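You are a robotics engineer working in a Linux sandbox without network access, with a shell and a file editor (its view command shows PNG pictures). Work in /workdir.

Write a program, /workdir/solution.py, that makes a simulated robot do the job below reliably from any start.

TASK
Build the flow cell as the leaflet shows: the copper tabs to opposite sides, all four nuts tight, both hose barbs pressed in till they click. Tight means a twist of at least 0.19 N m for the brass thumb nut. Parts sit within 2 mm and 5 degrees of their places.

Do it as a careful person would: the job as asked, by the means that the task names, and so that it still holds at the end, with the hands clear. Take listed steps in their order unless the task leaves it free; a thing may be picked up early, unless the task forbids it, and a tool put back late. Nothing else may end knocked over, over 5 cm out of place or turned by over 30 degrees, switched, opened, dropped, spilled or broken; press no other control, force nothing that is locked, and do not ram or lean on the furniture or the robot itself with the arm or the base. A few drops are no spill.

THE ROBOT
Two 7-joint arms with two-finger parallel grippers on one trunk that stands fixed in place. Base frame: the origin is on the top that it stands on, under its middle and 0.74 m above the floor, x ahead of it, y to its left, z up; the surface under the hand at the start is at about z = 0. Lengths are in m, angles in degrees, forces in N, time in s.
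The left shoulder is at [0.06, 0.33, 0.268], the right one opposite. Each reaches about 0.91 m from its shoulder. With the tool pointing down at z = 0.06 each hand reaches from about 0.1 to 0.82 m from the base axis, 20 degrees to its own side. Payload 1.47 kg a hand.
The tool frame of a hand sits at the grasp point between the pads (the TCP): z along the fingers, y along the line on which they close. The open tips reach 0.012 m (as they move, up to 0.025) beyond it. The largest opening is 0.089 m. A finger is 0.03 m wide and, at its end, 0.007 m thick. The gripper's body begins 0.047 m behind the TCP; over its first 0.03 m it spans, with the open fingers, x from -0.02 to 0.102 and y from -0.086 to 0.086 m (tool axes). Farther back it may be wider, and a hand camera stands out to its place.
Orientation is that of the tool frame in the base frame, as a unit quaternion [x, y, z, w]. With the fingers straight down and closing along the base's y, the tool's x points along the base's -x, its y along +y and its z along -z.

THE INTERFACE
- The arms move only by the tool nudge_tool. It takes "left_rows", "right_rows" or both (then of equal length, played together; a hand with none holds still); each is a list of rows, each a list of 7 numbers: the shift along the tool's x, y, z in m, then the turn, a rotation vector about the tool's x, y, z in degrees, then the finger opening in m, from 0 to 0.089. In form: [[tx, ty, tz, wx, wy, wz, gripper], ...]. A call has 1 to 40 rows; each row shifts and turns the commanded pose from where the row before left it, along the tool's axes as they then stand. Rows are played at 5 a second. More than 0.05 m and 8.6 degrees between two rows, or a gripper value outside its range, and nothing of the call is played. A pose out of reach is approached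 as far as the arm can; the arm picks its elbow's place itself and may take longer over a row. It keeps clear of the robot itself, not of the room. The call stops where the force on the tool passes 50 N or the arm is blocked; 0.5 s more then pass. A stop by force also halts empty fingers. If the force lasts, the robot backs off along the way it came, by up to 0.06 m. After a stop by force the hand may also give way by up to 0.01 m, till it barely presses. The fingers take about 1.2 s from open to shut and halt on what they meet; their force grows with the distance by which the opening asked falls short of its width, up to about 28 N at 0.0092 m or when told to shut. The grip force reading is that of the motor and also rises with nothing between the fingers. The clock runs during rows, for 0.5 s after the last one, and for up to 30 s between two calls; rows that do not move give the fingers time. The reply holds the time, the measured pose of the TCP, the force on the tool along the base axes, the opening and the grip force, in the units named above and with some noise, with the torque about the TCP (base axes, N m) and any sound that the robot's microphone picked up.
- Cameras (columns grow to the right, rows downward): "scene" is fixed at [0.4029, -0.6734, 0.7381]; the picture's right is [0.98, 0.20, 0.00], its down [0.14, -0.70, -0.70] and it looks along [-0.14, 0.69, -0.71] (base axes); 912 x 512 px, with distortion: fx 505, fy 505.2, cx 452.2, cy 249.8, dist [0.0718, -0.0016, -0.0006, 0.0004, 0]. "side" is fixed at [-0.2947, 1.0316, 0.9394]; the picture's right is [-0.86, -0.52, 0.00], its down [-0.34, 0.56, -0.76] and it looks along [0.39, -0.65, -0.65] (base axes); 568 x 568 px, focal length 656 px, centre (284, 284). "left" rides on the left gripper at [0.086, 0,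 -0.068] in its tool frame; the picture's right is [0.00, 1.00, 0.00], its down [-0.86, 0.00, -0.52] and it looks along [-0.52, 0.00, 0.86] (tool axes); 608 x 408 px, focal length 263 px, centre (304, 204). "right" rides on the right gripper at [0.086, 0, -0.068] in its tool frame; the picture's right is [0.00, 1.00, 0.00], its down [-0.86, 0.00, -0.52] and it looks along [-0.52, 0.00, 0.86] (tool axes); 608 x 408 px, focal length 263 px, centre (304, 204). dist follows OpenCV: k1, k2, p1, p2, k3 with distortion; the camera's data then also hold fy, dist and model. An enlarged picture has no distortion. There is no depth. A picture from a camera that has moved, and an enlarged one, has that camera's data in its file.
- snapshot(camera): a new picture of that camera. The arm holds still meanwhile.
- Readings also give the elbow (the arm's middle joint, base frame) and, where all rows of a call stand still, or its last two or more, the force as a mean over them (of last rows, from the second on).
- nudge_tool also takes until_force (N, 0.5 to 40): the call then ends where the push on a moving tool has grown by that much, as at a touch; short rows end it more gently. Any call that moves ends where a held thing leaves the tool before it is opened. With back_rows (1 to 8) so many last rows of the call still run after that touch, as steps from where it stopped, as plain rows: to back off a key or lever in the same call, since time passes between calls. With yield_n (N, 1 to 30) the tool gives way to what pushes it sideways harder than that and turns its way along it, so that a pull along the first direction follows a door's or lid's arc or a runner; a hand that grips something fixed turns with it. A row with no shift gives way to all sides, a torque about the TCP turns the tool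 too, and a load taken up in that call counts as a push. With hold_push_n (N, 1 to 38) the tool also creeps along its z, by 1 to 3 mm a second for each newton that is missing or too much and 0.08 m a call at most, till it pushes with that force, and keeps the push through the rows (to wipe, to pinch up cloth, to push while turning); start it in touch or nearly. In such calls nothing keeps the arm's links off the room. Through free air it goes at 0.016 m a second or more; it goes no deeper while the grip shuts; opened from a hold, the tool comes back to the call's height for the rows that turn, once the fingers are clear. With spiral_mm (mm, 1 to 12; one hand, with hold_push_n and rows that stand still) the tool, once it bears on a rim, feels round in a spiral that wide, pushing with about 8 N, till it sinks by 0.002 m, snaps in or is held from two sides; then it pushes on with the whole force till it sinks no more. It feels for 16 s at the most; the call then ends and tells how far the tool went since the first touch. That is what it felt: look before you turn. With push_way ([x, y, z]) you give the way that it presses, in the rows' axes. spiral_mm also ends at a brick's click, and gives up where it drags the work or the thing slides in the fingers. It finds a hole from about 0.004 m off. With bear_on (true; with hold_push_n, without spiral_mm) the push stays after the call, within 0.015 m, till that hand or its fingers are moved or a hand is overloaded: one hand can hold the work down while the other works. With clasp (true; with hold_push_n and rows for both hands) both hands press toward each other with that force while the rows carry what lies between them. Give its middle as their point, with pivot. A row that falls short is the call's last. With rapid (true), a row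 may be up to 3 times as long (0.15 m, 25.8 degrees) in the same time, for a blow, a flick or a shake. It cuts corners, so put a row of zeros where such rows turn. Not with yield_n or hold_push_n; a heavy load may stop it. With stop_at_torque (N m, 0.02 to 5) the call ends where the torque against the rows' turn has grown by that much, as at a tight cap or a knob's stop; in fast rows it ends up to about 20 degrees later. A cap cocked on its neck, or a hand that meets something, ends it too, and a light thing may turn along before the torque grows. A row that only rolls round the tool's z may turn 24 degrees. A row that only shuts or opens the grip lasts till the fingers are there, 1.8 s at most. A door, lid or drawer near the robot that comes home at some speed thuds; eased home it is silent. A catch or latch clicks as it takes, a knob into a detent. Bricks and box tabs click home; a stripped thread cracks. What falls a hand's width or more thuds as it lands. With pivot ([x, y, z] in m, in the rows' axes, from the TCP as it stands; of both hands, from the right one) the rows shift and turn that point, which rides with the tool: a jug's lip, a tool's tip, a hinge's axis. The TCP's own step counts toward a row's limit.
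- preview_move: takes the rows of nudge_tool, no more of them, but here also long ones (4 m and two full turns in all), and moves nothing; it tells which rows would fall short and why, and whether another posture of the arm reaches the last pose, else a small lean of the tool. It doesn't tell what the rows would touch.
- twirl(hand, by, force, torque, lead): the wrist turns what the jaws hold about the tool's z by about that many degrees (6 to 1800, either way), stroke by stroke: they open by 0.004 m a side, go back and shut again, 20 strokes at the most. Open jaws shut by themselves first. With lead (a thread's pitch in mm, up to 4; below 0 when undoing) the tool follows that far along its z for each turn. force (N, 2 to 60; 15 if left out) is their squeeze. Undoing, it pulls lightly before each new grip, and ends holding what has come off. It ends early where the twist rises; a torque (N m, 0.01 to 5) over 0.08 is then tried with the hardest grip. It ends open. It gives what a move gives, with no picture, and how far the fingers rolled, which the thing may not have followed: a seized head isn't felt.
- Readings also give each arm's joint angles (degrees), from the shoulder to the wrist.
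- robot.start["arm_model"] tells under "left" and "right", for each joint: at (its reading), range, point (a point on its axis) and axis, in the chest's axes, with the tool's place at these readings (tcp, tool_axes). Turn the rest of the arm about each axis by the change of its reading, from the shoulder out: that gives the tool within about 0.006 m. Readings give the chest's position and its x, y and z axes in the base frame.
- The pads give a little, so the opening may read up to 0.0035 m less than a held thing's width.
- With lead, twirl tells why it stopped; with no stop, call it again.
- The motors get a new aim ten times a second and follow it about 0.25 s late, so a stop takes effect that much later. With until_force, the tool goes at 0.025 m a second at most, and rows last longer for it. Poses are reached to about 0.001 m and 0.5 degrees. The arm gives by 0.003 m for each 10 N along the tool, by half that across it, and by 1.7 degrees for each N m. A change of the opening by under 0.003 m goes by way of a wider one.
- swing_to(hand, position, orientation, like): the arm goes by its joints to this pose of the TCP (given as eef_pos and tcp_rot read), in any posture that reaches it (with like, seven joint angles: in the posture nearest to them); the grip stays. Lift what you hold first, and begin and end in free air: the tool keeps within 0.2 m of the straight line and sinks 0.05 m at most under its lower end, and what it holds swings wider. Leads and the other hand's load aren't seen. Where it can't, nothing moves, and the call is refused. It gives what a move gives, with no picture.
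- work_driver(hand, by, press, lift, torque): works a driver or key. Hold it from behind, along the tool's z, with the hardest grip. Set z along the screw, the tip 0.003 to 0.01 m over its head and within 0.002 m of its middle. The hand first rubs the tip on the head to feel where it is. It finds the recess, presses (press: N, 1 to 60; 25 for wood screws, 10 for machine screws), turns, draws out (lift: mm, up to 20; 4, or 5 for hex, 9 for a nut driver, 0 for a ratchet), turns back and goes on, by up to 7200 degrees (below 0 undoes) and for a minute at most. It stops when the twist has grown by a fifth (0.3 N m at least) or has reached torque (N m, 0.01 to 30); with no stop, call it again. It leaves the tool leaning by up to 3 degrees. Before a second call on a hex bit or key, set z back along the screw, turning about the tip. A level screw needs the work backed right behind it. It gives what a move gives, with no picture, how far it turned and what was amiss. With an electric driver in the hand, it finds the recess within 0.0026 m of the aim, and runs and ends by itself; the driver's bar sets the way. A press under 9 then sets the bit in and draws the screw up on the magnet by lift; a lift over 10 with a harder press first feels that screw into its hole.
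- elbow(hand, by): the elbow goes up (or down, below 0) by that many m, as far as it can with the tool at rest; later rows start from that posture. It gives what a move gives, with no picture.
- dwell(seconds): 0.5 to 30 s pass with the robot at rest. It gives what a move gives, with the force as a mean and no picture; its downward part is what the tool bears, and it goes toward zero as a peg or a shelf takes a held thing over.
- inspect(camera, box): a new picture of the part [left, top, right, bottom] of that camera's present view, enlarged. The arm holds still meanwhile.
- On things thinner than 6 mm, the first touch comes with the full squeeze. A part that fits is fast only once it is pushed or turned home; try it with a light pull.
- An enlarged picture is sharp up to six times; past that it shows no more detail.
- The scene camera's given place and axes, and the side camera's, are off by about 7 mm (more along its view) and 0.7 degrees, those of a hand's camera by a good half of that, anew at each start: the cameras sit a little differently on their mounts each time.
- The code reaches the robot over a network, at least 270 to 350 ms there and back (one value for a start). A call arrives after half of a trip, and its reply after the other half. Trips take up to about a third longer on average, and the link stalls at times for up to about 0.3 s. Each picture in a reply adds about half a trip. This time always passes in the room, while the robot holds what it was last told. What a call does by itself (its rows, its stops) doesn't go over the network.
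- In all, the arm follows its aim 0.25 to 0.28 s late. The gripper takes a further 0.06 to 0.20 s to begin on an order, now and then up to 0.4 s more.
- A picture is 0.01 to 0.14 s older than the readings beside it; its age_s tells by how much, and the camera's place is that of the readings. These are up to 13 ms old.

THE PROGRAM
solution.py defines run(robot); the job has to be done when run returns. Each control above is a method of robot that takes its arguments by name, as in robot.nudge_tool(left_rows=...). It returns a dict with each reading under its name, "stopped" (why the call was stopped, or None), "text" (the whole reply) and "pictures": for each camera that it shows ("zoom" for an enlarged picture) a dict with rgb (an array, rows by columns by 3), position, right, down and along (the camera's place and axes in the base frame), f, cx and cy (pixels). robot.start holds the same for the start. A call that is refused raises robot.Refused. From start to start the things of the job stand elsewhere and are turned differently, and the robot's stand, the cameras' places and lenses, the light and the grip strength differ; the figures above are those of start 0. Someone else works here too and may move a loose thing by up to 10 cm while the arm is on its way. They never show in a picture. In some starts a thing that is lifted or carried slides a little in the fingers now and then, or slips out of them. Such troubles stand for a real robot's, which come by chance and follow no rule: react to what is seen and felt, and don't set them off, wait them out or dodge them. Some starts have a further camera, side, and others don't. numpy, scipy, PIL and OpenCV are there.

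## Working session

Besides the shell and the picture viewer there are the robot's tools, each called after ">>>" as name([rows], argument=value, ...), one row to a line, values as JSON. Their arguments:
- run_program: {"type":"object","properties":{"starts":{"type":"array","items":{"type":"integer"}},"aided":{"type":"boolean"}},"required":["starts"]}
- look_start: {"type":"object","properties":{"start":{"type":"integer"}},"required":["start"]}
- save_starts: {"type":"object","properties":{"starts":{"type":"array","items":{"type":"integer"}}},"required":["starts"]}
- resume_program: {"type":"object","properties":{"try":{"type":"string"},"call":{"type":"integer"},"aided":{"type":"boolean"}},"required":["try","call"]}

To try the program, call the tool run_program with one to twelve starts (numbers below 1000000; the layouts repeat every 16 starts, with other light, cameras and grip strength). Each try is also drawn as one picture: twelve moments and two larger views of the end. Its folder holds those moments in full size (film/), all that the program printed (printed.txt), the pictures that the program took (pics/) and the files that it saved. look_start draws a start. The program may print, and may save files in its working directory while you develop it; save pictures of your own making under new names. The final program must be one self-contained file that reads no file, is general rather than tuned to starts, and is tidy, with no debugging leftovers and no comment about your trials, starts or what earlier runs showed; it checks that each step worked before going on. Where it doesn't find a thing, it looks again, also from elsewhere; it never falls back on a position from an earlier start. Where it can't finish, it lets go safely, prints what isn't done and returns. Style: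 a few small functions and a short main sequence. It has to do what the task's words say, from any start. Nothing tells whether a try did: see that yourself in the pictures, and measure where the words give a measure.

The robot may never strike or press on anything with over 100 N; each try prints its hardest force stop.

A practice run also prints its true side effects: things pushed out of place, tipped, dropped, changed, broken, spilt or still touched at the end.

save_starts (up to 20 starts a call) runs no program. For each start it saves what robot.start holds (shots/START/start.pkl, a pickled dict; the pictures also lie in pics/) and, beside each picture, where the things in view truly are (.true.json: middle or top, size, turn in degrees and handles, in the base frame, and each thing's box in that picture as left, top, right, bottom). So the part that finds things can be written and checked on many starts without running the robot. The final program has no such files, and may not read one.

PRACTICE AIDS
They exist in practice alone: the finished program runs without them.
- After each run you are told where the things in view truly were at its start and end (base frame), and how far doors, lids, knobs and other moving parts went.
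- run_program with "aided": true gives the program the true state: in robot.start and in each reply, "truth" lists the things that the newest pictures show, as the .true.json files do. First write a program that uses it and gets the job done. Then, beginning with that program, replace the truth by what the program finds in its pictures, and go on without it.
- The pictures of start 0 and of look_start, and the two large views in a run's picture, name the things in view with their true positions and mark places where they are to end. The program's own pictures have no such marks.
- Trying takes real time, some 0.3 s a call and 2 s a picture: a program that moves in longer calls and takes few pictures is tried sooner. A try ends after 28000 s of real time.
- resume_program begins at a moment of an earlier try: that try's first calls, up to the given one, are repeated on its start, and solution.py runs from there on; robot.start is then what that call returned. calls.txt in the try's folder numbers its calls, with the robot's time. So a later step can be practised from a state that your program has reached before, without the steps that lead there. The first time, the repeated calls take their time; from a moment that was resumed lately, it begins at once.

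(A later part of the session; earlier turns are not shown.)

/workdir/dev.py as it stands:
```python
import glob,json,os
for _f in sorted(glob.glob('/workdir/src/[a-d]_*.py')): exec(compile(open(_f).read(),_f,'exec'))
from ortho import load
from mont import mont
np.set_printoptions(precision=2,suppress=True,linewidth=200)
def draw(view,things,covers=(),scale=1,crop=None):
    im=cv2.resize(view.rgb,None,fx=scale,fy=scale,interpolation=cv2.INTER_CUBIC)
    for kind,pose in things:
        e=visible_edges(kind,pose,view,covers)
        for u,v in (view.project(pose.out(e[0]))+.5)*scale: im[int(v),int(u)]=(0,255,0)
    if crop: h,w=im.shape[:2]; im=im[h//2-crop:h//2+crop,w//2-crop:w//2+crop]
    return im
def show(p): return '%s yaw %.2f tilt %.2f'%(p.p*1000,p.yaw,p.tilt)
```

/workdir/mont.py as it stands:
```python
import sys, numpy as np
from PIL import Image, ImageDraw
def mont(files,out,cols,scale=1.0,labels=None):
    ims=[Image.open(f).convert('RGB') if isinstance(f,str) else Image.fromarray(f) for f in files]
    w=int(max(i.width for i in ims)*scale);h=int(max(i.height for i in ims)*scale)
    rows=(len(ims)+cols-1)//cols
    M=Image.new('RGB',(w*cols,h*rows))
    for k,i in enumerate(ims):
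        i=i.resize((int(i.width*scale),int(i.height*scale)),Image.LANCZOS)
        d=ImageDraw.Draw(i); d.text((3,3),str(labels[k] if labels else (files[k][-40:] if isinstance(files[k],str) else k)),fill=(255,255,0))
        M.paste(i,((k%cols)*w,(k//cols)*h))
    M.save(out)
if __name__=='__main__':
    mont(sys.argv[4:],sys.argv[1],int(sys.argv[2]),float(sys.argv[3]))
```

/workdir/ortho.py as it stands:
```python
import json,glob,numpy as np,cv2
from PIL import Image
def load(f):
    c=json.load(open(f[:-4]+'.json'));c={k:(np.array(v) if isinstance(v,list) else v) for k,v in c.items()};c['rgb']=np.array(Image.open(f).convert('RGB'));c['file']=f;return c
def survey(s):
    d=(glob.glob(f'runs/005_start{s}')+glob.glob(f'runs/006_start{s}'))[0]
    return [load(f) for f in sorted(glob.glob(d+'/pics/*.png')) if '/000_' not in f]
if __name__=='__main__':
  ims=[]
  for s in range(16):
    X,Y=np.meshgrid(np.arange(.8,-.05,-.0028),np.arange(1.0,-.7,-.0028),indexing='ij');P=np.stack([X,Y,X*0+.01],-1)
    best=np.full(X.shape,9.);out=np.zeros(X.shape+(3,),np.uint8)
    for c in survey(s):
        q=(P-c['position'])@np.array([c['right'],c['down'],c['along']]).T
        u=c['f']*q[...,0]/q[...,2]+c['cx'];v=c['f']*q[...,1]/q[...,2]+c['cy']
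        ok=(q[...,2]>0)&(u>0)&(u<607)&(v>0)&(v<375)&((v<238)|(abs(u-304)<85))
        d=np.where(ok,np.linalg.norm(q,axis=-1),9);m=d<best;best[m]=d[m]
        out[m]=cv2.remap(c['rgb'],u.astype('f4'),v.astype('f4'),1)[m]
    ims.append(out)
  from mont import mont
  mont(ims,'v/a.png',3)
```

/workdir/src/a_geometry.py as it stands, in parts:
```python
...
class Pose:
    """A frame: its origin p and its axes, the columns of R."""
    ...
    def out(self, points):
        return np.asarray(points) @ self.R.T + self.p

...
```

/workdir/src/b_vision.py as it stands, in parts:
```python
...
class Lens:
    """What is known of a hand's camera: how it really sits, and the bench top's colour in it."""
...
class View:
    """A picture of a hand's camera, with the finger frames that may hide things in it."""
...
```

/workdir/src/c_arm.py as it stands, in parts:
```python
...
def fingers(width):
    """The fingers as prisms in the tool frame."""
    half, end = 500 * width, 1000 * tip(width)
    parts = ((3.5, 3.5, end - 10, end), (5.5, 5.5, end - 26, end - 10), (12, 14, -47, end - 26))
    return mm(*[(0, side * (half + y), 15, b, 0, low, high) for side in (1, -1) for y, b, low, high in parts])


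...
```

>>> run_program(starts=[0,1,2,3,4,5,6,7])

```text
start 0: the program ran to its end; ended at 74 s after 47 calls; force stops 0; side effects: none; picture: runs/020_start0/film.png
truly, at the start (base frame, m): current collector middle [0.458, 0.421, 0.016], turned -2.0 degrees; graphite plate middle [0.34, 0.547, 0.006], turned 158.0 degrees; gasket middle [0.438, 0.251, 0.015], turned -2.0 degrees; membrane frame middle [0.179, 0.512, 0.016], turned 13.0 degrees; gasket middle [0.237, 0.264, 0.015], turned 13.0 degrees; graphite plate middle [0.595, 0.442, 0.006], turned -164.0 degrees; current collector middle [0.456, 0.336, 0.016], turned -2.0 degrees; insulator plate middle [0.198, 0.429, 0.017], turned 13.0 degrees; end plate middle [0.155, -0.167, 0.013], turned 130.0 degrees; spring washer middle [0.467, 0.172, 0.004], turned -32.0 degrees; spring washer middle [0.488, 0.011, 0.004], turned -104.0 degrees; spring washer middle [0.493, -0.073, 0.004], turned -111.0 degrees; spring washer middle [0.25, -0.038, 0.004], turned -32.0 degrees; brass thumb nut middle [0.413, 0.136, 0.007], turned 14.0 degrees; brass thumb nut middle [0.354, 0.204, 0.007], turned -172.0 degrees; brass thumb nut middle [0.423, 0.084, 0.007], turned 14.0 degrees
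truly, at the end (base frame, m): current collector middle [0.458, 0.421, 0.016], turned -2.0 degrees; graphite plate middle [0.34, 0.547, 0.006], turned 158.0 degrees; gasket middle [0.438, 0.251, 0.015], turned -2.0 degrees; membrane frame middle [0.179, 0.512, 0.016], turned 13.0 degrees; gasket middle [0.237, 0.264, 0.015], turned 13.0 degrees; graphite plate middle [0.595, 0.442, 0.006], turned -164.0 degrees; current collector middle [0.456, 0.336, 0.016], turned -2.0 degrees; insulator plate middle [0.198, 0.429, 0.017], turned 13.0 degrees; end plate middle [0.155, -0.167, 0.013], turned 130.0 degrees; spring washer middle [0.467, 0.172, 0.004], turned -32.0 degrees; spring washer middle [0.488, 0.011, 0.004], turned -104.0 degrees; spring washer middle [0.493, -0.073, 0.004], turned -111.0 degrees; spring washer middle [0.25, -0.038, 0.004], turned -32.0 degrees; brass thumb nut middle [0.413, 0.136, 0.007], turned 14.0 degrees; brass thumb nut middle [0.354, 0.204, 0.007], turned -172.0 degrees; brass thumb nut middle [0.423, 0.084, 0.007], turned 14.0 degrees

start 1: the program ran to its end; ended at 76 s after 48 calls; force stops 0; side effects: none; picture: runs/020_start1/film.png
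truly, at the start (base frame, m): current collector middle [0.321, 0.655, 0.016], turned 18.0 degrees; graphite plate middle [0.372, 0.54, 0.023], turned 173.0 degrees; gasket middle [0.361, 0.489, 0.015], turned 18.0 degrees; membrane frame middle [0.152, 0.688, 0.016], turned 18.0 degrees; gasket middle [0.233, 0.446, 0.017], turned 18.0 degrees; graphite plate middle [0.289, 0.48, 0.022], turned 116.0 degrees; current collector middle [0.348, 0.574, 0.016], turned 18.0 degrees; insulator plate middle [0.179, 0.608, 0.017], turned 18.0 degrees; end plate middle [0.285, 0.055, 0.013], turned -86.0 degrees; spring washer middle [0.197, 0.254, 0.004], turned -61.0 degrees; spring washer middle [0.315, 0.16, 0.004], turned 50.0 degrees; spring washer middle [0.433, 0.192, 0.004], turned -112.0 degrees; spring washer middle [0.296, -0.05, 0.004], turned -146.0 degrees; brass thumb nut middle [0.44, 0.02, 0.018], turned -18.0 degrees; brass thumb nut middle [0.411, 0.278, 0.007], turned 60.0 degrees; brass thumb nut middle [0.236, -0.055, 0.007], turned -6.0 degrees
truly, at the end (base frame, m): current collector middle [0.321, 0.655, 0.016], turned 18.0 degrees; graphite plate middle [0.372, 0.54, 0.023], turned 173.0 degrees; gasket middle [0.361, 0.489, 0.015], turned 18.0 degrees; membrane frame middle [0.152, 0.688, 0.016], turned 18.0 degrees; gasket middle [0.233, 0.446, 0.017], turned 18.0 degrees; graphite plate middle [0.289, 0.48, 0.022], turned 116.0 degrees; current collector middle [0.348, 0.574, 0.016], turned 18.0 degrees; insulator plate middle [0.179, 0.608, 0.017], turned 18.0 degrees; end plate middle [0.285, 0.055, 0.013], turned -86.0 degrees; spring washer middle [0.197, 0.254, 0.004], turned -61.0 degrees; spring washer middle [0.315, 0.16, 0.004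], turned 50.0 degrees; spring washer middle [0.433, 0.192, 0.004], turned -112.0 degrees; spring washer middle [0.296, -0.05, 0.004], turned -146.0 degrees; brass thumb nut middle [0.44, 0.02, 0.018], turned -18.0 degrees; brass thumb nut middle [0.411, 0.278, 0.007], turned 60.0 degrees; brass thumb nut middle [0.236, -0.055, 0.007], turned -6.0 degrees

start 2: the program ran to its end; ended at 75 s after 47 calls; force stops 0; side effects: none; picture: runs/020_start2/film.png
truly, at the start (base frame, m): current collector middle [0.431, 0.58, 0.016], turned 3.0 degrees; graphite plate middle [0.465, 0.641, 0.016], turned 107.0 degrees; gasket middle [0.426, 0.41, 0.015], turned 3.0 degrees; membrane frame middle [0.159, 0.665, 0.016], turned 23.0 degrees; gasket middle [0.261, 0.431, 0.026], turned 23.0 degrees; graphite plate middle [0.293, 0.45, 0.021], turned 27.0 degrees; current collector middle [0.436, 0.496, 0.016], turned 3.0 degrees; insulator plate middle [0.192, 0.587, 0.017], turned 23.0 degrees; end plate middle [0.162, -0.065, 0.013], turned 20.0 degrees; spring washer middle [0.188, 0.077, 0.004], turned 20.0 degrees; spring washer middle [0.31, 0.029, 0.004], turned 20.0 degrees; spring washer middle [0.396, 0.257, 0.004], turned 33.0 degrees; spring washer middle [0.257, 0.122, 0.004], turned -6.0 degrees; brass thumb nut middle [0.334, 0.154, 0.007], turned -88.0 degrees; brass thumb nut middle [0.47, -0.192, 0.007], turned 161.0 degrees; brass thumb nut middle [0.46, 0.24, 0.007], turned 144.0 degrees
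truly, at the end (base frame, m): current collector middle [0.431, 0.58, 0.016], turned 3.0 degrees; graphite plate middle [0.465, 0.641, 0.016], turned 107.0 degrees; gasket middle [0.426, 0.41, 0.015], turned 3.0 degrees; membrane frame middle [0.159, 0.665, 0.016], turned 23.0 degrees; gasket middle [0.261, 0.431, 0.026], turned 23.0 degrees; graphite plate middle [0.293, 0.45, 0.021], turned 27.0 degrees; current collector middle [0.436, 0.496, 0.016], turned 3.0 degrees; insulator plate middle [0.192, 0.587, 0.017], turned 23.0 degrees; end plate middle [0.162, -0.065, 0.013], turned 20.0 degrees; spring washer middle [0.188, 0.077, 0.004], turned 20.0 degrees; spring washer middle [0.31, 0.029, 0.004], turned 20.0 degrees; spring washer middle [0.396, 0.257, 0.004], turned 33.0 degrees; spring washer middle [0.257, 0.122, 0.004], turned -6.0 degrees; brass thumb nut middle [0.334, 0.154, 0.007], turned -88.0 degrees; brass thumb nut middle [0.47, -0.192, 0.007], turned 161.0 degrees; brass thumb nut middle [0.46, 0.24, 0.007], turned 144.0 degrees

start 3: the program ran to its end; ended at 68 s after 47 calls; force stops 0; side effects: none; picture: runs/020_start3/film.png
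truly, at the start (base frame, m): current collector middle [0.403, 0.184, 0.016], turned 3.0 degrees; graphite plate middle [0.429, -0.109, 0.006], turned 95.0 degrees; gasket middle [0.396, 0.014, 0.015], turned 3.0 degrees; membrane frame middle [0.19, 0.216, 0.016], turned -3.0 degrees; gasket middle [0.175, -0.039, 0.015], turned -3.0 degrees; graphite plate middle [0.56, 0.191, 0.006], turned 111.0 degrees; current collector middle [0.407, 0.099, 0.016], turned 3.0 degrees; insulator plate middle [0.185, 0.131, 0.017], turned -3.0 degrees; end plate middle [0.153, -0.181, 0.013], turned 76.0 degrees; spring washer middle [0.442, -0.197, 0.004], turned 145.0 degrees; spring washer middle [0.264, -0.433, 0.004], turned 142.0 degrees; spring washer middle [0.147, -0.477, 0.004], turned 166.0 degrees; spring washer middle [0.261, -0.351, 0.004], turned -114.0 degrees; brass thumb nut middle [0.54, -0.456, 0.007], turned 132.0 degrees; brass thumb nut middle [0.416, -0.539, 0.007], turned -135.0 degrees; brass thumb nut middle [0.219, -0.452, 0.007], turned -146.0 degrees
truly, at the end (base frame, m): current collector middle [0.403, 0.184, 0.016], turned 3.0 degrees; graphite plate middle [0.429, -0.109, 0.006], turned 95.0 degrees; gasket middle [0.396, 0.014, 0.015], turned 3.0 degrees; membrane frame middle [0.19, 0.216, 0.016], turned -3.0 degrees; gasket middle [0.175, -0.039, 0.015], turned -3.0 degrees; graphite plate middle [0.56, 0.191, 0.006], turned 111.0 degrees; current collector middle [0.407, 0.099, 0.016], turned 3.0 degrees; insulator plate middle [0.185, 0.131, 0.017], turned -3.0 degrees; end plate middle [0.153, -0.181, 0.013], turned 76.0 degrees; spring washer middle [0.442, -0.197, 0.004], turned 145.0 degrees; spring washer middle [0.264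, -0.433, 0.004], turned 142.0 degrees; spring washer middle [0.147, -0.477, 0.004], turned 166.0 degrees; spring washer middle [0.261, -0.351, 0.004], turned -114.0 degrees; brass thumb nut middle [0.54, -0.456, 0.007], turned 132.0 degrees; brass thumb nut middle [0.416, -0.539, 0.007], turned -135.0 degrees; brass thumb nut middle [0.219, -0.452, 0.007], turned -146.0 degrees

start 4: the program ran to its end; ended at 70 s after 47 calls; force stops 0; side effects: none; picture: runs/020_start4/film.png
truly, at the start (base frame, m): current collector middle [0.402, 0.428, 0.016], turned -4.0 degrees; graphite plate middle [0.119, 0.066, 0.006], turned -81.0 degrees; gasket middle [0.377, 0.259, 0.015], turned -4.0 degrees; membrane frame middle [0.215, 0.528, 0.016], turned -5.0 degrees; gasket middle [0.191, 0.275, 0.015], turned -5.0 degrees; graphite plate middle [0.358, 0.268, 0.023], turned -161.0 degrees; current collector middle [0.397, 0.343, 0.016], turned -4.0 degrees; insulator plate middle [0.207, 0.444, 0.017], turned -5.0 degrees; end plate middle [0.17, -0.143, 0.013], turned -51.0 degrees; spring washer middle [0.568, -0.231, 0.004], turned -1.0 degrees; spring washer middle [0.385, 0.058, 0.004], turned 25.0 degrees; spring washer middle [0.34, -0.269, 0.015], turned 142.0 degrees; spring washer middle [0.273, -0.121, 0.004], turned -144.0 degrees; brass thumb nut middle [0.429, 0.046, 0.007], turned -154.0 degrees; brass thumb nut middle [0.459, -0.18, 0.007], turned -110.0 degrees; brass thumb nut middle [0.403, -0.009, 0.007], turned 18.0 degrees
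truly, at the end (base frame, m): current collector middle [0.402, 0.428, 0.016], turned -4.0 degrees; graphite plate middle [0.119, 0.066, 0.006], turned -81.0 degrees; gasket middle [0.377, 0.259, 0.015], turned -4.0 degrees; membrane frame middle [0.215, 0.528, 0.016], turned -5.0 degrees; gasket middle [0.191, 0.275, 0.015], turned -5.0 degrees; graphite plate middle [0.358, 0.268, 0.023], turned -161.0 degrees; current collector middle [0.397, 0.343, 0.016], turned -4.0 degrees; insulator plate middle [0.207, 0.444, 0.017], turned -5.0 degrees; end plate middle [0.17, -0.143, 0.013], turned -51.0 degrees; spring washer middle [0.568, -0.231, 0.004], turned -1.0 degrees; spring washer middle [0.385, 0.058, 0.004], turned 25.0 degrees; spring washer middle [0.34, -0.269, 0.015], turned 142.0 degrees; spring washer middle [0.273, -0.121, 0.004], turned -144.0 degrees; brass thumb nut middle [0.429, 0.046, 0.007], turned -154.0 degrees; brass thumb nut middle [0.459, -0.18, 0.007], turned -110.0 degrees; brass thumb nut middle [0.403, -0.009, 0.007], turned 18.0 degrees

start 5: the program ran to its end; ended at 76 s after 47 calls; force stops 0; side effects: none; picture: runs/020_start5/film.png
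truly, at the start (base frame, m): current collector middle [0.421, 0.533, 0.016], turned -3.0 degrees; graphite plate middle [0.42, 0.387, 0.023], turned 91.0 degrees; gasket middle [0.4, 0.36, 0.015], turned -5.0 degrees; membrane frame middle [0.28, 0.58, 0.016], turned -4.0 degrees; gasket middle [0.263, 0.326, 0.015], turned -4.0 degrees; graphite plate middle [0.176, 0.631, 0.006], turned 91.0 degrees; current collector middle [0.416, 0.456, 0.016], turned 3.0 degrees; insulator plate middle [0.274, 0.495, 0.017], turned -4.0 degrees; end plate middle [0.113, 0.142, 0.013], turned 57.0 degrees; spring washer middle [0.217, 0.203, 0.004], turned -112.0 degrees; spring washer middle [0.407, -0.142, 0.015], turned -87.0 degrees; spring washer middle [0.548, -0.064, 0.004], turned 112.0 degrees; spring washer middle [0.31, -0.094, 0.004], turned -117.0 degrees; brass thumb nut middle [0.399, 0.202, 0.007], turned -61.0 degrees; brass thumb nut middle [0.421, 0.145, 0.007], turned 66.0 degrees; brass thumb nut middle [0.441, -0.254, 0.007], turned 114.0 degrees
truly, at the end (base frame, m): current collector middle [0.421, 0.533, 0.016], turned -3.0 degrees; graphite plate middle [0.42, 0.387, 0.023], turned 91.0 degrees; gasket middle [0.4, 0.36, 0.015], turned -5.0 degrees; membrane frame middle [0.28, 0.58, 0.016], turned -4.0 degrees; gasket middle [0.263, 0.326, 0.015], turned -4.0 degrees; graphite plate middle [0.176, 0.631, 0.006], turned 91.0 degrees; current collector middle [0.416, 0.456, 0.016], turned 3.0 degrees; insulator plate middle [0.274, 0.495, 0.017], turned -4.0 degrees; end plate middle [0.113, 0.142, 0.013], turned 57.0 degrees; spring washer middle [0.217, 0.203, 0.004], turned -112.0 degrees; spring washer middle [0.407, -0.142, 0.015],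 turned -87.0 degrees; spring washer middle [0.548, -0.064, 0.004], turned 112.0 degrees; spring washer middle [0.31, -0.094, 0.004], turned -117.0 degrees; brass thumb nut middle [0.399, 0.202, 0.007], turned -61.0 degrees; brass thumb nut middle [0.421, 0.145, 0.007], turned 66.0 degrees; brass thumb nut middle [0.441, -0.254, 0.007], turned 114.0 degrees

start 6: the program ran to its end; ended at 72 s after 47 calls; force stops 0; side effects: none; picture: runs/020_start6/film.png
truly, at the start (base frame, m): current collector middle [0.353, 0.288, 0.016], turned 2.0 degrees; graphite plate middle [0.132, 0.008, 0.006], turned 157.0 degrees; gasket middle [0.344, 0.118, 0.015], turned 2.0 degrees; membrane frame middle [0.225, 0.383, 0.016], turned 0.0 degrees; gasket middle [0.225, 0.128, 0.015], turned 0.0 degrees; graphite plate middle [0.318, 0.117, 0.023], turned 94.0 degrees; current collector middle [0.356, 0.203, 0.016], turned 2.0 degrees; insulator plate middle [0.225, 0.298, 0.017], turned 0.0 degrees; end plate middle [0.175, -0.232, 0.013], turned 98.0 degrees; spring washer middle [0.35, -0.449, 0.004], turned 154.0 degrees; spring washer middle [0.268, -0.344, 0.004], turned -115.0 degrees; spring washer middle [0.357, -0.178, 0.015], turned 151.0 degrees; spring washer middle [0.465, -0.392, 0.004], turned -162.0 degrees; brass thumb nut middle [0.254, -0.445, 0.007], turned 171.0 degrees; brass thumb nut middle [0.406, -0.07, 0.007], turned 174.0 degrees; brass thumb nut middle [0.358, -0.082, 0.007], turned -169.0 degrees
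truly, at the end (base frame, m): current collector middle [0.353, 0.288, 0.016], turned 2.0 degrees; graphite plate middle [0.132, 0.008, 0.006], turned 157.0 degrees; gasket middle [0.344, 0.118, 0.015], turned 2.0 degrees; membrane frame middle [0.225, 0.383, 0.016], turned 0.0 degrees; gasket middle [0.225, 0.128, 0.015], turned 0.0 degrees; graphite plate middle [0.318, 0.117, 0.023], turned 94.0 degrees; current collector middle [0.356, 0.203, 0.016], turned 2.0 degrees; insulator plate middle [0.225, 0.298, 0.017], turned 0.0 degrees; end plate middle [0.175, -0.232, 0.013], turned 98.0 degrees; spring washer middle [0.35, -0.449, 0.004], turned 154.0 degrees; spring washer middle [0.268, -0.344, 0.004], turned -115.0 degrees; spring washer middle [0.357, -0.178, 0.015], turned 151.0 degrees; spring washer middle [0.465, -0.392, 0.004], turned -162.0 degrees; brass thumb nut middle [0.254, -0.445, 0.007], turned 171.0 degrees; brass thumb nut middle [0.406, -0.07, 0.007], turned 174.0 degrees; brass thumb nut middle [0.358, -0.082, 0.007], turned -169.0 degrees

start 7: the program ran to its end; ended at 69 s after 47 calls; force stops 0; side effects: none; picture: runs/020_start7/film.png
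truly, at the start (base frame, m): current collector middle [0.428, 0.322, 0.016], turned -2.0 degrees; graphite plate middle [0.456, 0.187, 0.02], turned 164.0 degrees; gasket middle [0.41, 0.152, 0.026], turned -2.0 degrees; membrane frame middle [0.239, 0.407, 0.016], turned 4.0 degrees; gasket middle [0.257, 0.153, 0.015], turned 4.0 degrees; graphite plate middle [0.392, 0.398, 0.02], turned -24.0 degrees; current collector middle [0.425, 0.237, 0.016], turned -2.0 degrees; insulator plate middle [0.245, 0.322, 0.017], turned 4.0 degrees; end plate middle [0.3, -0.191, 0.013], turned -103.0 degrees; spring washer middle [0.247, -0.406, 0.004], turned -145.0 degrees; spring washer middle [0.236, 0.081, 0.004], turned -66.0 degrees; spring washer middle [0.12, -0.083, 0.004], turned -29.0 degrees; spring washer middle [0.378, -0.348, 0.015], turned 142.0 degrees; brass thumb nut middle [0.425, -0.33, 0.018], turned 83.0 degrees; brass thumb nut middle [0.263, -0.345, 0.007], turned -179.0 degrees; brass thumb nut middle [0.546, -0.408, 0.007], turned 81.0 degrees
truly, at the end (base frame, m): current collector middle [0.428, 0.322, 0.016], turned -2.0 degrees; graphite plate middle [0.456, 0.187, 0.02], turned 164.0 degrees; gasket middle [0.41, 0.152, 0.026], turned -2.0 degrees; membrane frame middle [0.239, 0.407, 0.016], turned 4.0 degrees; gasket middle [0.257, 0.153, 0.015], turned 4.0 degrees; graphite plate middle [0.392, 0.398, 0.02], turned -24.0 degrees; current collector middle [0.425, 0.237, 0.016], turned -2.0 degrees; insulator plate middle [0.245, 0.322, 0.017], turned 4.0 degrees; end plate middle [0.3, -0.191, 0.013], turned -103.0 degrees; spring washer middle [0.236, 0.081, 0.004], turned -66.0 degrees; spring washer middle [0.12, -0.083, 0.004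], turned -29.0 degrees; spring washer middle [0.378, -0.348, 0.015], turned 142.0 degrees; brass thumb nut middle [0.425, -0.33, 0.018], turned 83.0 degrees; brass thumb nut middle [0.263, -0.345, 0.007], turned -179.0 degrees; brass thumb nut middle [0.546, -0.408, 0.007], turned 81.0 degrees; brass thumb nut middle [0.503, -0.272, 0.007], turned -98.0 degrees
```

>>> run_program(starts=[8,9,10,11,12,13,14,15])

```text
start 8: the program ran to its end; ended at 77 s after 48 calls; force stops 0; side effects: none; picture: runs/021_start8/film.png
truly, at the start (base frame, m): current collector middle [0.421, 0.834, 0.016], turned -5.0 degrees; graphite plate middle [0.631, 0.698, 0.006], turned -86.0 degrees; gasket middle [0.392, 0.666, 0.015], turned -5.0 degrees; membrane frame middle [0.181, 0.844, 0.016], turned -12.0 degrees; gasket middle [0.123, 0.596, 0.027], turned -12.0 degrees; graphite plate middle [0.081, 0.603, 0.019], turned -115.0 degrees; current collector middle [0.414, 0.749, 0.016], turned -5.0 degrees; insulator plate middle [0.162, 0.761, 0.017], turned -12.0 degrees; end plate middle [0.229, 0.259, 0.013], turned 175.0 degrees; spring washer middle [0.174, 0.454, 0.004], turned -129.0 degrees; spring washer middle [0.472, 0.398, 0.004], turned -139.0 degrees; spring washer middle [0.333, 0.178, 0.004], turned -105.0 degrees; spring washer middle [0.562, 0.063, 0.004], turned -138.0 degrees; brass thumb nut middle [0.47, 0.444, 0.007], turned 51.0 degrees; brass thumb nut middle [0.407, 0.265, 0.018], turned -2.0 degrees; brass thumb nut middle [0.318, 0.123, 0.007], turned 158.0 degrees
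truly, at the end (base frame, m): current collector middle [0.421, 0.834, 0.016], turned -5.0 degrees; graphite plate middle [0.631, 0.698, 0.006], turned -86.0 degrees; gasket middle [0.392, 0.666, 0.015], turned -5.0 degrees; membrane frame middle [0.181, 0.844, 0.016], turned -12.0 degrees; gasket middle [0.123, 0.596, 0.027], turned -12.0 degrees; graphite plate middle [0.081, 0.603, 0.019], turned -115.0 degrees; current collector middle [0.414, 0.749, 0.016], turned -5.0 degrees; insulator plate middle [0.162, 0.761, 0.017], turned -12.0 degrees; end plate middle [0.229, 0.259, 0.013], turned 175.0 degrees; spring washer middle [0.174, 0.454, 0.004], turned -129.0 degrees; spring washer middle [0.472, 0.398, 0.004], turned -139.0 degrees; spring washer middle [0.333, 0.178, 0.004], turned -105.0 degrees; spring washer middle [0.562, 0.063, 0.004], turned -138.0 degrees; brass thumb nut middle [0.47, 0.444, 0.007], turned 51.0 degrees; brass thumb nut middle [0.407, 0.265, 0.018], turned -2.0 degrees; brass thumb nut middle [0.318, 0.123, 0.007], turned 158.0 degrees

start 9: the program ran to its end; ended at 79 s after 47 calls; force stops 0; side effects: none; picture: runs/021_start9/film.png
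truly, at the start (base frame, m): current collector middle [0.344, 0.647, 0.016], turned 2.0 degrees; graphite plate middle [0.337, 0.475, 0.023], turned -53.0 degrees; gasket middle [0.334, 0.477, 0.015], turned 2.0 degrees; membrane frame middle [0.083, 0.714, 0.016], turned 22.0 degrees; gasket middle [0.179, 0.477, 0.015], turned 22.0 degrees; graphite plate middle [0.561, 0.668, 0.006], turned -100.0 degrees; current collector middle [0.346, 0.562, 0.016], turned 2.0 degrees; insulator plate middle [0.115, 0.635, 0.017], turned 22.0 degrees; end plate middle [0.223, 0.082, 0.013], turned -166.0 degrees; spring washer middle [0.13, 0.401, 0.004], turned 154.0 degrees; spring washer middle [0.463, -0.048, 0.004], turned -3.0 degrees; spring washer middle [0.362, 0.371, 0.004], turned -115.0 degrees; spring washer middle [0.369, -0.164, 0.004], turned 110.0 degrees; brass thumb nut middle [0.519, 0.014, 0.007], turned -129.0 degrees; brass thumb nut middle [0.374, 0.276, 0.007], turned -89.0 degrees; brass thumb nut middle [0.331, -0.003, 0.018], turned -134.0 degrees
truly, at the end (base frame, m): current collector middle [0.344, 0.647, 0.016], turned 2.0 degrees; graphite plate middle [0.337, 0.475, 0.023], turned -53.0 degrees; gasket middle [0.334, 0.477, 0.015], turned 2.0 degrees; membrane frame middle [0.083, 0.714, 0.016], turned 22.0 degrees; gasket middle [0.179, 0.477, 0.015], turned 22.0 degrees; graphite plate middle [0.561, 0.668, 0.006], turned -100.0 degrees; current collector middle [0.346, 0.562, 0.016], turned 2.0 degrees; insulator plate middle [0.115, 0.635, 0.017], turned 22.0 degrees; end plate middle [0.223, 0.082, 0.013], turned -166.0 degrees; spring washer middle [0.13, 0.401, 0.004], turned 154.0 degrees; spring washer middle [0.463,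 -0.048, 0.004], turned -3.0 degrees; spring washer middle [0.362, 0.371, 0.004], turned -115.0 degrees; spring washer middle [0.369, -0.164, 0.004], turned 110.0 degrees; brass thumb nut middle [0.519, 0.014, 0.007], turned -129.0 degrees; brass thumb nut middle [0.374, 0.276, 0.007], turned -89.0 degrees; brass thumb nut middle [0.331, -0.003, 0.018], turned -134.0 degrees

start 10: the program ran to its end; ended at 70 s after 47 calls; force stops 0; side effects: none; picture: runs/021_start10/film.png
truly, at the start (base frame, m): current collector middle [0.4, 0.502, 0.016], turned 0.0 degrees; graphite plate middle [0.43, 0.224, 0.006], turned -98.0 degrees; gasket middle [0.386, 0.332, 0.015], turned 0.0 degrees; membrane frame middle [0.179, 0.535, 0.016], turned -2.0 degrees; gasket middle [0.171, 0.28, 0.015], turned -2.0 degrees; graphite plate middle [0.13, 0.651, 0.006], turned -3.0 degrees; current collector middle [0.4, 0.417, 0.016], turned 0.0 degrees; insulator plate middle [0.176, 0.45, 0.017], turned -2.0 degrees; end plate middle [0.283, -0.001, 0.013], turned 161.0 degrees; spring washer middle [0.472, -0.243, 0.004], turned -10.0 degrees; spring washer middle [0.478, 0.364, 0.004], turned 83.0 degrees; spring washer middle [0.459, 0.049, 0.015], turned 87.0 degrees; spring washer middle [0.594, -0.139, 0.004], turned 14.0 degrees; brass thumb nut middle [0.432, -0.285, 0.007], turned 12.0 degrees; brass thumb nut middle [0.452, -0.108, 0.018], turned 24.0 degrees; brass thumb nut middle [0.498, 0.035, 0.007], turned -163.0 degrees
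truly, at the end (base frame, m): current collector middle [0.4, 0.502, 0.016], turned 0.0 degrees; graphite plate middle [0.43, 0.224, 0.006], turned -98.0 degrees; gasket middle [0.386, 0.332, 0.015], turned 0.0 degrees; membrane frame middle [0.179, 0.535, 0.016], turned -2.0 degrees; gasket middle [0.171, 0.28, 0.015], turned -2.0 degrees; graphite plate middle [0.13, 0.651, 0.006], turned -3.0 degrees; current collector middle [0.4, 0.417, 0.016], turned 0.0 degrees; insulator plate middle [0.176, 0.45, 0.017], turned -2.0 degrees; end plate middle [0.283, -0.001, 0.013], turned 161.0 degrees; spring washer middle [0.472, -0.243, 0.004], turned -10.0 degrees; spring washer middle [0.478, 0.364, 0.004], turned 83.0 degrees; spring washer middle [0.459, 0.049, 0.015], turned 87.0 degrees; spring washer middle [0.594, -0.139, 0.004], turned 14.0 degrees; brass thumb nut middle [0.432, -0.285, 0.007], turned 12.0 degrees; brass thumb nut middle [0.452, -0.108, 0.018], turned 24.0 degrees; brass thumb nut middle [0.498, 0.035, 0.007], turned -163.0 degrees

start 11: the program ran to its end; ended at 68 s after 47 calls; force stops 0; side effects: none; picture: runs/021_start11/film.png
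truly, at the start (base frame, m): current collector middle [0.432, 0.343, 0.016], turned -9.0 degrees; graphite plate middle [0.43, -0.023, 0.006], turned -11.0 degrees; gasket middle [0.391, 0.178, 0.015], turned -9.0 degrees; membrane frame middle [0.199, 0.41, 0.016], turned 10.0 degrees; gasket middle [0.245, 0.159, 0.015], turned 10.0 degrees; graphite plate middle [0.298, 0.466, 0.006], turned 96.0 degrees; current collector middle [0.419, 0.259, 0.016], turned -9.0 degrees; insulator plate middle [0.214, 0.326, 0.017], turned 10.0 degrees; end plate middle [0.285, -0.236, 0.013], turned -77.0 degrees; spring washer middle [0.269, -0.345, 0.004], turned 68.0 degrees; spring washer middle [0.406, -0.091, 0.004], turned -100.0 degrees; spring washer middle [0.553, -0.358, 0.004], turned 99.0 degrees; spring washer middle [0.46, -0.11, 0.004], turned 20.0 degrees; brass thumb nut middle [0.393, -0.435, 0.007], turned 23.0 degrees; brass thumb nut middle [0.208, -0.451, 0.007], turned -140.0 degrees; brass thumb nut middle [0.381, -0.162, 0.018], turned 19.0 degrees
truly, at the end (base frame, m): current collector middle [0.432, 0.343, 0.016], turned -9.0 degrees; graphite plate middle [0.43, -0.023, 0.006], turned -11.0 degrees; gasket middle [0.391, 0.178, 0.015], turned -9.0 degrees; membrane frame middle [0.199, 0.41, 0.016], turned 10.0 degrees; gasket middle [0.245, 0.159, 0.015], turned 10.0 degrees; graphite plate middle [0.298, 0.466, 0.006], turned 96.0 degrees; current collector middle [0.419, 0.259, 0.016], turned -9.0 degrees; insulator plate middle [0.214, 0.326, 0.017], turned 10.0 degrees; end plate middle [0.285, -0.236, 0.013], turned -77.0 degrees; spring washer middle [0.269, -0.345, 0.004], turned 68.0 degrees; spring washer middle [0.406, -0.091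, 0.004], turned -100.0 degrees; spring washer middle [0.553, -0.358, 0.004], turned 99.0 degrees; spring washer middle [0.46, -0.11, 0.004], turned 20.0 degrees; brass thumb nut middle [0.393, -0.435, 0.007], turned 23.0 degrees; brass thumb nut middle [0.208, -0.451, 0.007], turned -140.0 degrees; brass thumb nut middle [0.381, -0.162, 0.018], turned 19.0 degrees

start 12: the program ran to its end; ended at 71 s after 47 calls; force stops 0; side effects: none; picture: runs/021_start12/film.png
truly, at the start (base frame, m): current collector middle [0.441, 0.327, 0.016], turned 5.0 degrees; graphite plate middle [0.45, 0.022, 0.006], turned -24.0 degrees; gasket middle [0.442, 0.156, 0.015], turned 5.0 degrees; membrane frame middle [0.307, 0.396, 0.016], turned -14.0 degrees; gasket middle [0.245, 0.149, 0.015], turned -14.0 degrees; graphite plate middle [0.483, 0.406, 0.006], turned 94.0 degrees; current collector middle [0.449, 0.242, 0.016], turned 5.0 degrees; insulator plate middle [0.287, 0.314, 0.017], turned -14.0 degrees; end plate middle [0.206, -0.238, 0.013], turned 50.0 degrees; spring washer middle [0.276, 0.079, 0.004], turned -159.0 degrees; spring washer middle [0.547, -0.277, 0.004], turned -10.0 degrees; spring washer middle [0.445, -0.22, 0.015], turned 41.0 degrees; spring washer middle [0.316, -0.175, 0.004], turned -3.0 degrees; brass thumb nut middle [0.165, 0.055, 0.007], turned -96.0 degrees; brass thumb nut middle [0.459, -0.444, 0.007], turned 49.0 degrees; brass thumb nut middle [0.381, -0.238, 0.018], turned 21.0 degrees
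truly, at the end (base frame, m): current collector middle [0.441, 0.327, 0.016], turned 5.0 degrees; graphite plate middle [0.45, 0.022, 0.006], turned -24.0 degrees; gasket middle [0.442, 0.156, 0.015], turned 5.0 degrees; membrane frame middle [0.307, 0.396, 0.016], turned -14.0 degrees; gasket middle [0.245, 0.149, 0.015], turned -14.0 degrees; graphite plate middle [0.483, 0.406, 0.006], turned 94.0 degrees; current collector middle [0.449, 0.242, 0.016], turned 5.0 degrees; insulator plate middle [0.287, 0.314, 0.017], turned -14.0 degrees; end plate middle [0.206, -0.238, 0.013], turned 50.0 degrees; spring washer middle [0.276, 0.079, 0.004], turned -159.0 degrees; spring washer middle [0.547, -0.277, 0.004], turned -10.0 degrees; spring washer middle [0.445, -0.22, 0.015], turned 41.0 degrees; spring washer middle [0.316, -0.175, 0.004], turned -3.0 degrees; brass thumb nut middle [0.165, 0.055, 0.007], turned -96.0 degrees; brass thumb nut middle [0.459, -0.444, 0.007], turned 49.0 degrees; brass thumb nut middle [0.381, -0.238, 0.018], turned 21.0 degrees

start 13: the program ran to its end; ended at 75 s after 47 calls; force stops 0; side effects: none; picture: runs/021_start13/film.png
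truly, at the start (base frame, m): current collector middle [0.413, 0.29, 0.016], turned 0.0 degrees; graphite plate middle [0.444, 0.29, 0.023], turned -140.0 degrees; gasket middle [0.4, 0.12, 0.015], turned 0.0 degrees; membrane frame middle [0.189, 0.409, 0.016], turned 16.0 degrees; gasket middle [0.262, 0.165, 0.015], turned 16.0 degrees; graphite plate middle [0.623, 0.353, 0.006], turned -5.0 degrees; current collector middle [0.414, 0.205, 0.016], turned 0.0 degrees; insulator plate middle [0.213, 0.328, 0.017], turned 16.0 degrees; end plate middle [0.233, -0.227, 0.013], turned -3.0 degrees; spring washer middle [0.569, -0.327, 0.004], turned 16.0 degrees; spring washer middle [0.526, -0.345, 0.004], turned 79.0 degrees; spring washer middle [0.325, -0.329, 0.004], turned -21.0 degrees; spring washer middle [0.446, -0.026, 0.004], turned -19.0 degrees; brass thumb nut middle [0.202, 0.08, 0.007], turned -180.0 degrees; brass thumb nut middle [0.117, -0.055, 0.007], turned -73.0 degrees; brass thumb nut middle [0.338, -0.167, 0.007], turned 14.0 degrees
truly, at the end (base frame, m): current collector middle [0.413, 0.29, 0.016], turned 0.0 degrees; graphite plate middle [0.444, 0.29, 0.023], turned -140.0 degrees; gasket middle [0.4, 0.12, 0.015], turned 0.0 degrees; membrane frame middle [0.189, 0.409, 0.016], turned 16.0 degrees; gasket middle [0.262, 0.165, 0.015], turned 16.0 degrees; graphite plate middle [0.623, 0.353, 0.006], turned -5.0 degrees; current collector middle [0.414, 0.205, 0.016], turned 0.0 degrees; insulator plate middle [0.213, 0.328, 0.017], turned 16.0 degrees; end plate middle [0.233, -0.227, 0.013], turned -3.0 degrees; spring washer middle [0.569, -0.327, 0.004], turned 16.0 degrees; spring washer middle [0.526, -0.345, 0.004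], turned 79.0 degrees; spring washer middle [0.325, -0.329, 0.004], turned -21.0 degrees; spring washer middle [0.446, -0.026, 0.004], turned -19.0 degrees; brass thumb nut middle [0.202, 0.08, 0.007], turned -180.0 degrees; brass thumb nut middle [0.117, -0.055, 0.007], turned -73.0 degrees; brass thumb nut middle [0.338, -0.167, 0.007], turned 14.0 degrees

start 14: the program ran to its end; ended at 76 s after 48 calls; force stops 0; side effects: none; picture: runs/021_start14/film.png
truly, at the start (base frame, m): current collector middle [0.448, 0.74, 0.016], turned -5.0 degrees; graphite plate middle [0.088, 0.647, 0.006], turned 115.0 degrees; gasket middle [0.418, 0.572, 0.015], turned -5.0 degrees; membrane frame middle [0.275, 0.783, 0.016], turned 0.0 degrees; gasket middle [0.275, 0.528, 0.015], turned 0.0 degrees; graphite plate middle [0.291, 0.861, 0.006], turned -20.0 degrees; current collector middle [0.44, 0.656, 0.016], turned -5.0 degrees; insulator plate middle [0.275, 0.698, 0.017], turned 0.0 degrees; end plate middle [0.126, 0.159, 0.013], turned 157.0 degrees; spring washer middle [0.404, 0.412, 0.004], turned 40.0 degrees; spring washer middle [0.388, 0.104, 0.015], turned 49.0 degrees; spring washer middle [0.529, -0.019, 0.004], turned 124.0 degrees; spring washer middle [0.165, 0.268, 0.004], turned 41.0 degrees; brass thumb nut middle [0.462, 0.084, 0.018], turned -6.0 degrees; brass thumb nut middle [0.447, -0.075, 0.007], turned 101.0 degrees; brass thumb nut middle [0.529, 0.096, 0.007], turned -124.0 degrees
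truly, at the end (base frame, m): current collector middle [0.448, 0.74, 0.016], turned -5.0 degrees; graphite plate middle [0.088, 0.647, 0.006], turned 115.0 degrees; gasket middle [0.418, 0.572, 0.015], turned -5.0 degrees; membrane frame middle [0.275, 0.783, 0.016], turned 0.0 degrees; gasket middle [0.275, 0.528, 0.015], turned 0.0 degrees; graphite plate middle [0.291, 0.861, 0.006], turned -20.0 degrees; current collector middle [0.44, 0.656, 0.016], turned -5.0 degrees; insulator plate middle [0.275, 0.698, 0.017], turned 0.0 degrees; end plate middle [0.126, 0.159, 0.013], turned 157.0 degrees; spring washer middle [0.404, 0.412, 0.004], turned 40.0 degrees; spring washer middle [0.388, 0.104, 0.015], turned 49.0 degrees; spring washer middle [0.529, -0.019, 0.004], turned 124.0 degrees; spring washer middle [0.165, 0.268, 0.004], turned 41.0 degrees; brass thumb nut middle [0.462, 0.084, 0.018], turned -6.0 degrees; brass thumb nut middle [0.447, -0.075, 0.007], turned 101.0 degrees; brass thumb nut middle [0.529, 0.096, 0.007], turned -124.0 degrees

start 15: the program ran to its end; ended at 77 s after 48 calls; force stops 0; side effects: none; picture: runs/021_start15/film.png
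truly, at the start (base frame, m): current collector middle [0.301, 0.807, 0.016], turned 10.0 degrees; graphite plate middle [0.309, 0.792, 0.023], turned -154.0 degrees; gasket middle [0.315, 0.637, 0.015], turned 10.0 degrees; membrane frame middle [0.139, 0.865, 0.016], turned 10.0 degrees; gasket middle [0.181, 0.614, 0.015], turned 11.0 degrees; graphite plate middle [0.251, 0.636, 0.023], turned -146.0 degrees; current collector middle [0.315, 0.723, 0.016], turned 10.0 degrees; insulator plate middle [0.153, 0.781, 0.017], turned 10.0 degrees; end plate middle [0.212, 0.227, 0.013], turned -142.0 degrees; spring washer middle [0.381, 0.291, 0.015], turned 157.0 degrees; spring washer middle [0.438, 0.384, 0.004], turned 0.0 degrees; spring washer middle [0.324, 0.156, 0.004], turned -124.0 degrees; spring washer middle [0.305, 0.085, 0.004], turned -85.0 degrees; brass thumb nut middle [0.623, 0.191, 0.007], turned -13.0 degrees; brass thumb nut middle [0.532, 0.18, 0.007], turned 93.0 degrees; brass thumb nut middle [0.474, 0.279, 0.012], turned 26.0 degrees
truly, at the end (base frame, m): current collector middle [0.301, 0.807, 0.016], turned 10.0 degrees; graphite plate middle [0.309, 0.792, 0.023], turned -154.0 degrees; gasket middle [0.315, 0.637, 0.015], turned 10.0 degrees; membrane frame middle [0.139, 0.865, 0.016], turned 10.0 degrees; gasket middle [0.181, 0.614, 0.015], turned 11.0 degrees; graphite plate middle [0.251, 0.636, 0.023], turned -146.0 degrees; current collector middle [0.315, 0.723, 0.016], turned 10.0 degrees; insulator plate middle [0.153, 0.781, 0.017], turned 10.0 degrees; end plate middle [0.212, 0.227, 0.013], turned -142.0 degrees; spring washer middle [0.381, 0.291, 0.015], turned 157.0 degrees; spring washer middle [0.438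, 0.384, 0.004], turned 0.0 degrees; spring washer middle [0.324, 0.156, 0.004], turned -124.0 degrees; spring washer middle [0.305, 0.085, 0.004], turned -85.0 degrees; brass thumb nut middle [0.623, 0.191, 0.007], turned -13.0 degrees; brass thumb nut middle [0.532, 0.18, 0.007], turned 93.0 degrees; brass thumb nut middle [0.474, 0.279, 0.012], turned 26.0 degrees
```

```bash
cd /workdir; grep -h -E "trouble|preview|REFUSED|swing" runs/02[01]_start*/log.txt | cut -c1-200 | sort | uniq -c | head; cat >> dev.py <<'E'
import pickle
def views_of(s):
    d=glob.glob(f'/workdir/runs/02[01]_start{s}/survey.pkl')[0];lens={'left':Lens(),'right':Lens()};out=[]
    for name,yaw,y,rgb,p,R,f,c,hp,hR,w in pickle.load(open(d,'rb')):
        v=View(dict(right=R[:,0],down=R[:,1],along=R[:,2],position=p,f=f,cx=c[0]+.5,cy=c[1]+.5,rgb=rgb),lens[name],[(Pose(hp,hR),fingers(w))])
        v.name,v.yaw,v.y=name,yaw,y;out.append(v)
    return out
E
python3 - <<'E'
from dev import *
vs=views_of(2)
mont([v.rgb for v in vs],'v/a.png',3,.95,['%s %d %.1f'%(v.name,v.yaw,v.y) for v in vs])
print(len(vs))
E
```

```text
      1 29 41s preview right hand would fall short: row 7, 8 (row 7: the arm is stretched; short by 0.01 m and 2.0 degrees; no clear posture reaches the last pose from here; it does with the tool turned by [1
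      1 29 41s trouble right -90 0 the right hand finds no way
      1 29 42s preview right hand would fall short: row 7, 8 (row 7: the arm is stretched; short by 0.011 m and 2.0 degrees; no clear posture reaches the last pose from here; it does with the tool turned by [
      1 29 42s trouble right -90 0 the right hand finds no way
      3 29 43s preview right hand would fall short: row 7, 8 (row 7: the arm is stretched; short by 0.011 m and 2.0 degrees; no clear posture reaches the last pose from here; it does with the tool turned by [
      3 29 43s trouble right -90 0 the right hand finds no way
      1 29 44s preview right hand would fall short: row 7, 8 (row 7: the arm is stretched; short by 0.01 m and 2.0 degrees; no clear posture reaches the last pose from here; it does with the tool turned by [1
      1 29 44s trouble right -90 0 the right hand finds no way
      1 29 45s preview right hand would fall short: row 7, 8 (row 7: the arm is stretched; short by 0.01 m and 2.0 degrees; no clear posture reaches the last pose from here; it does with the tool turned by [1
      1 29 45s trouble right -90 0 the right hand finds no way
14
```

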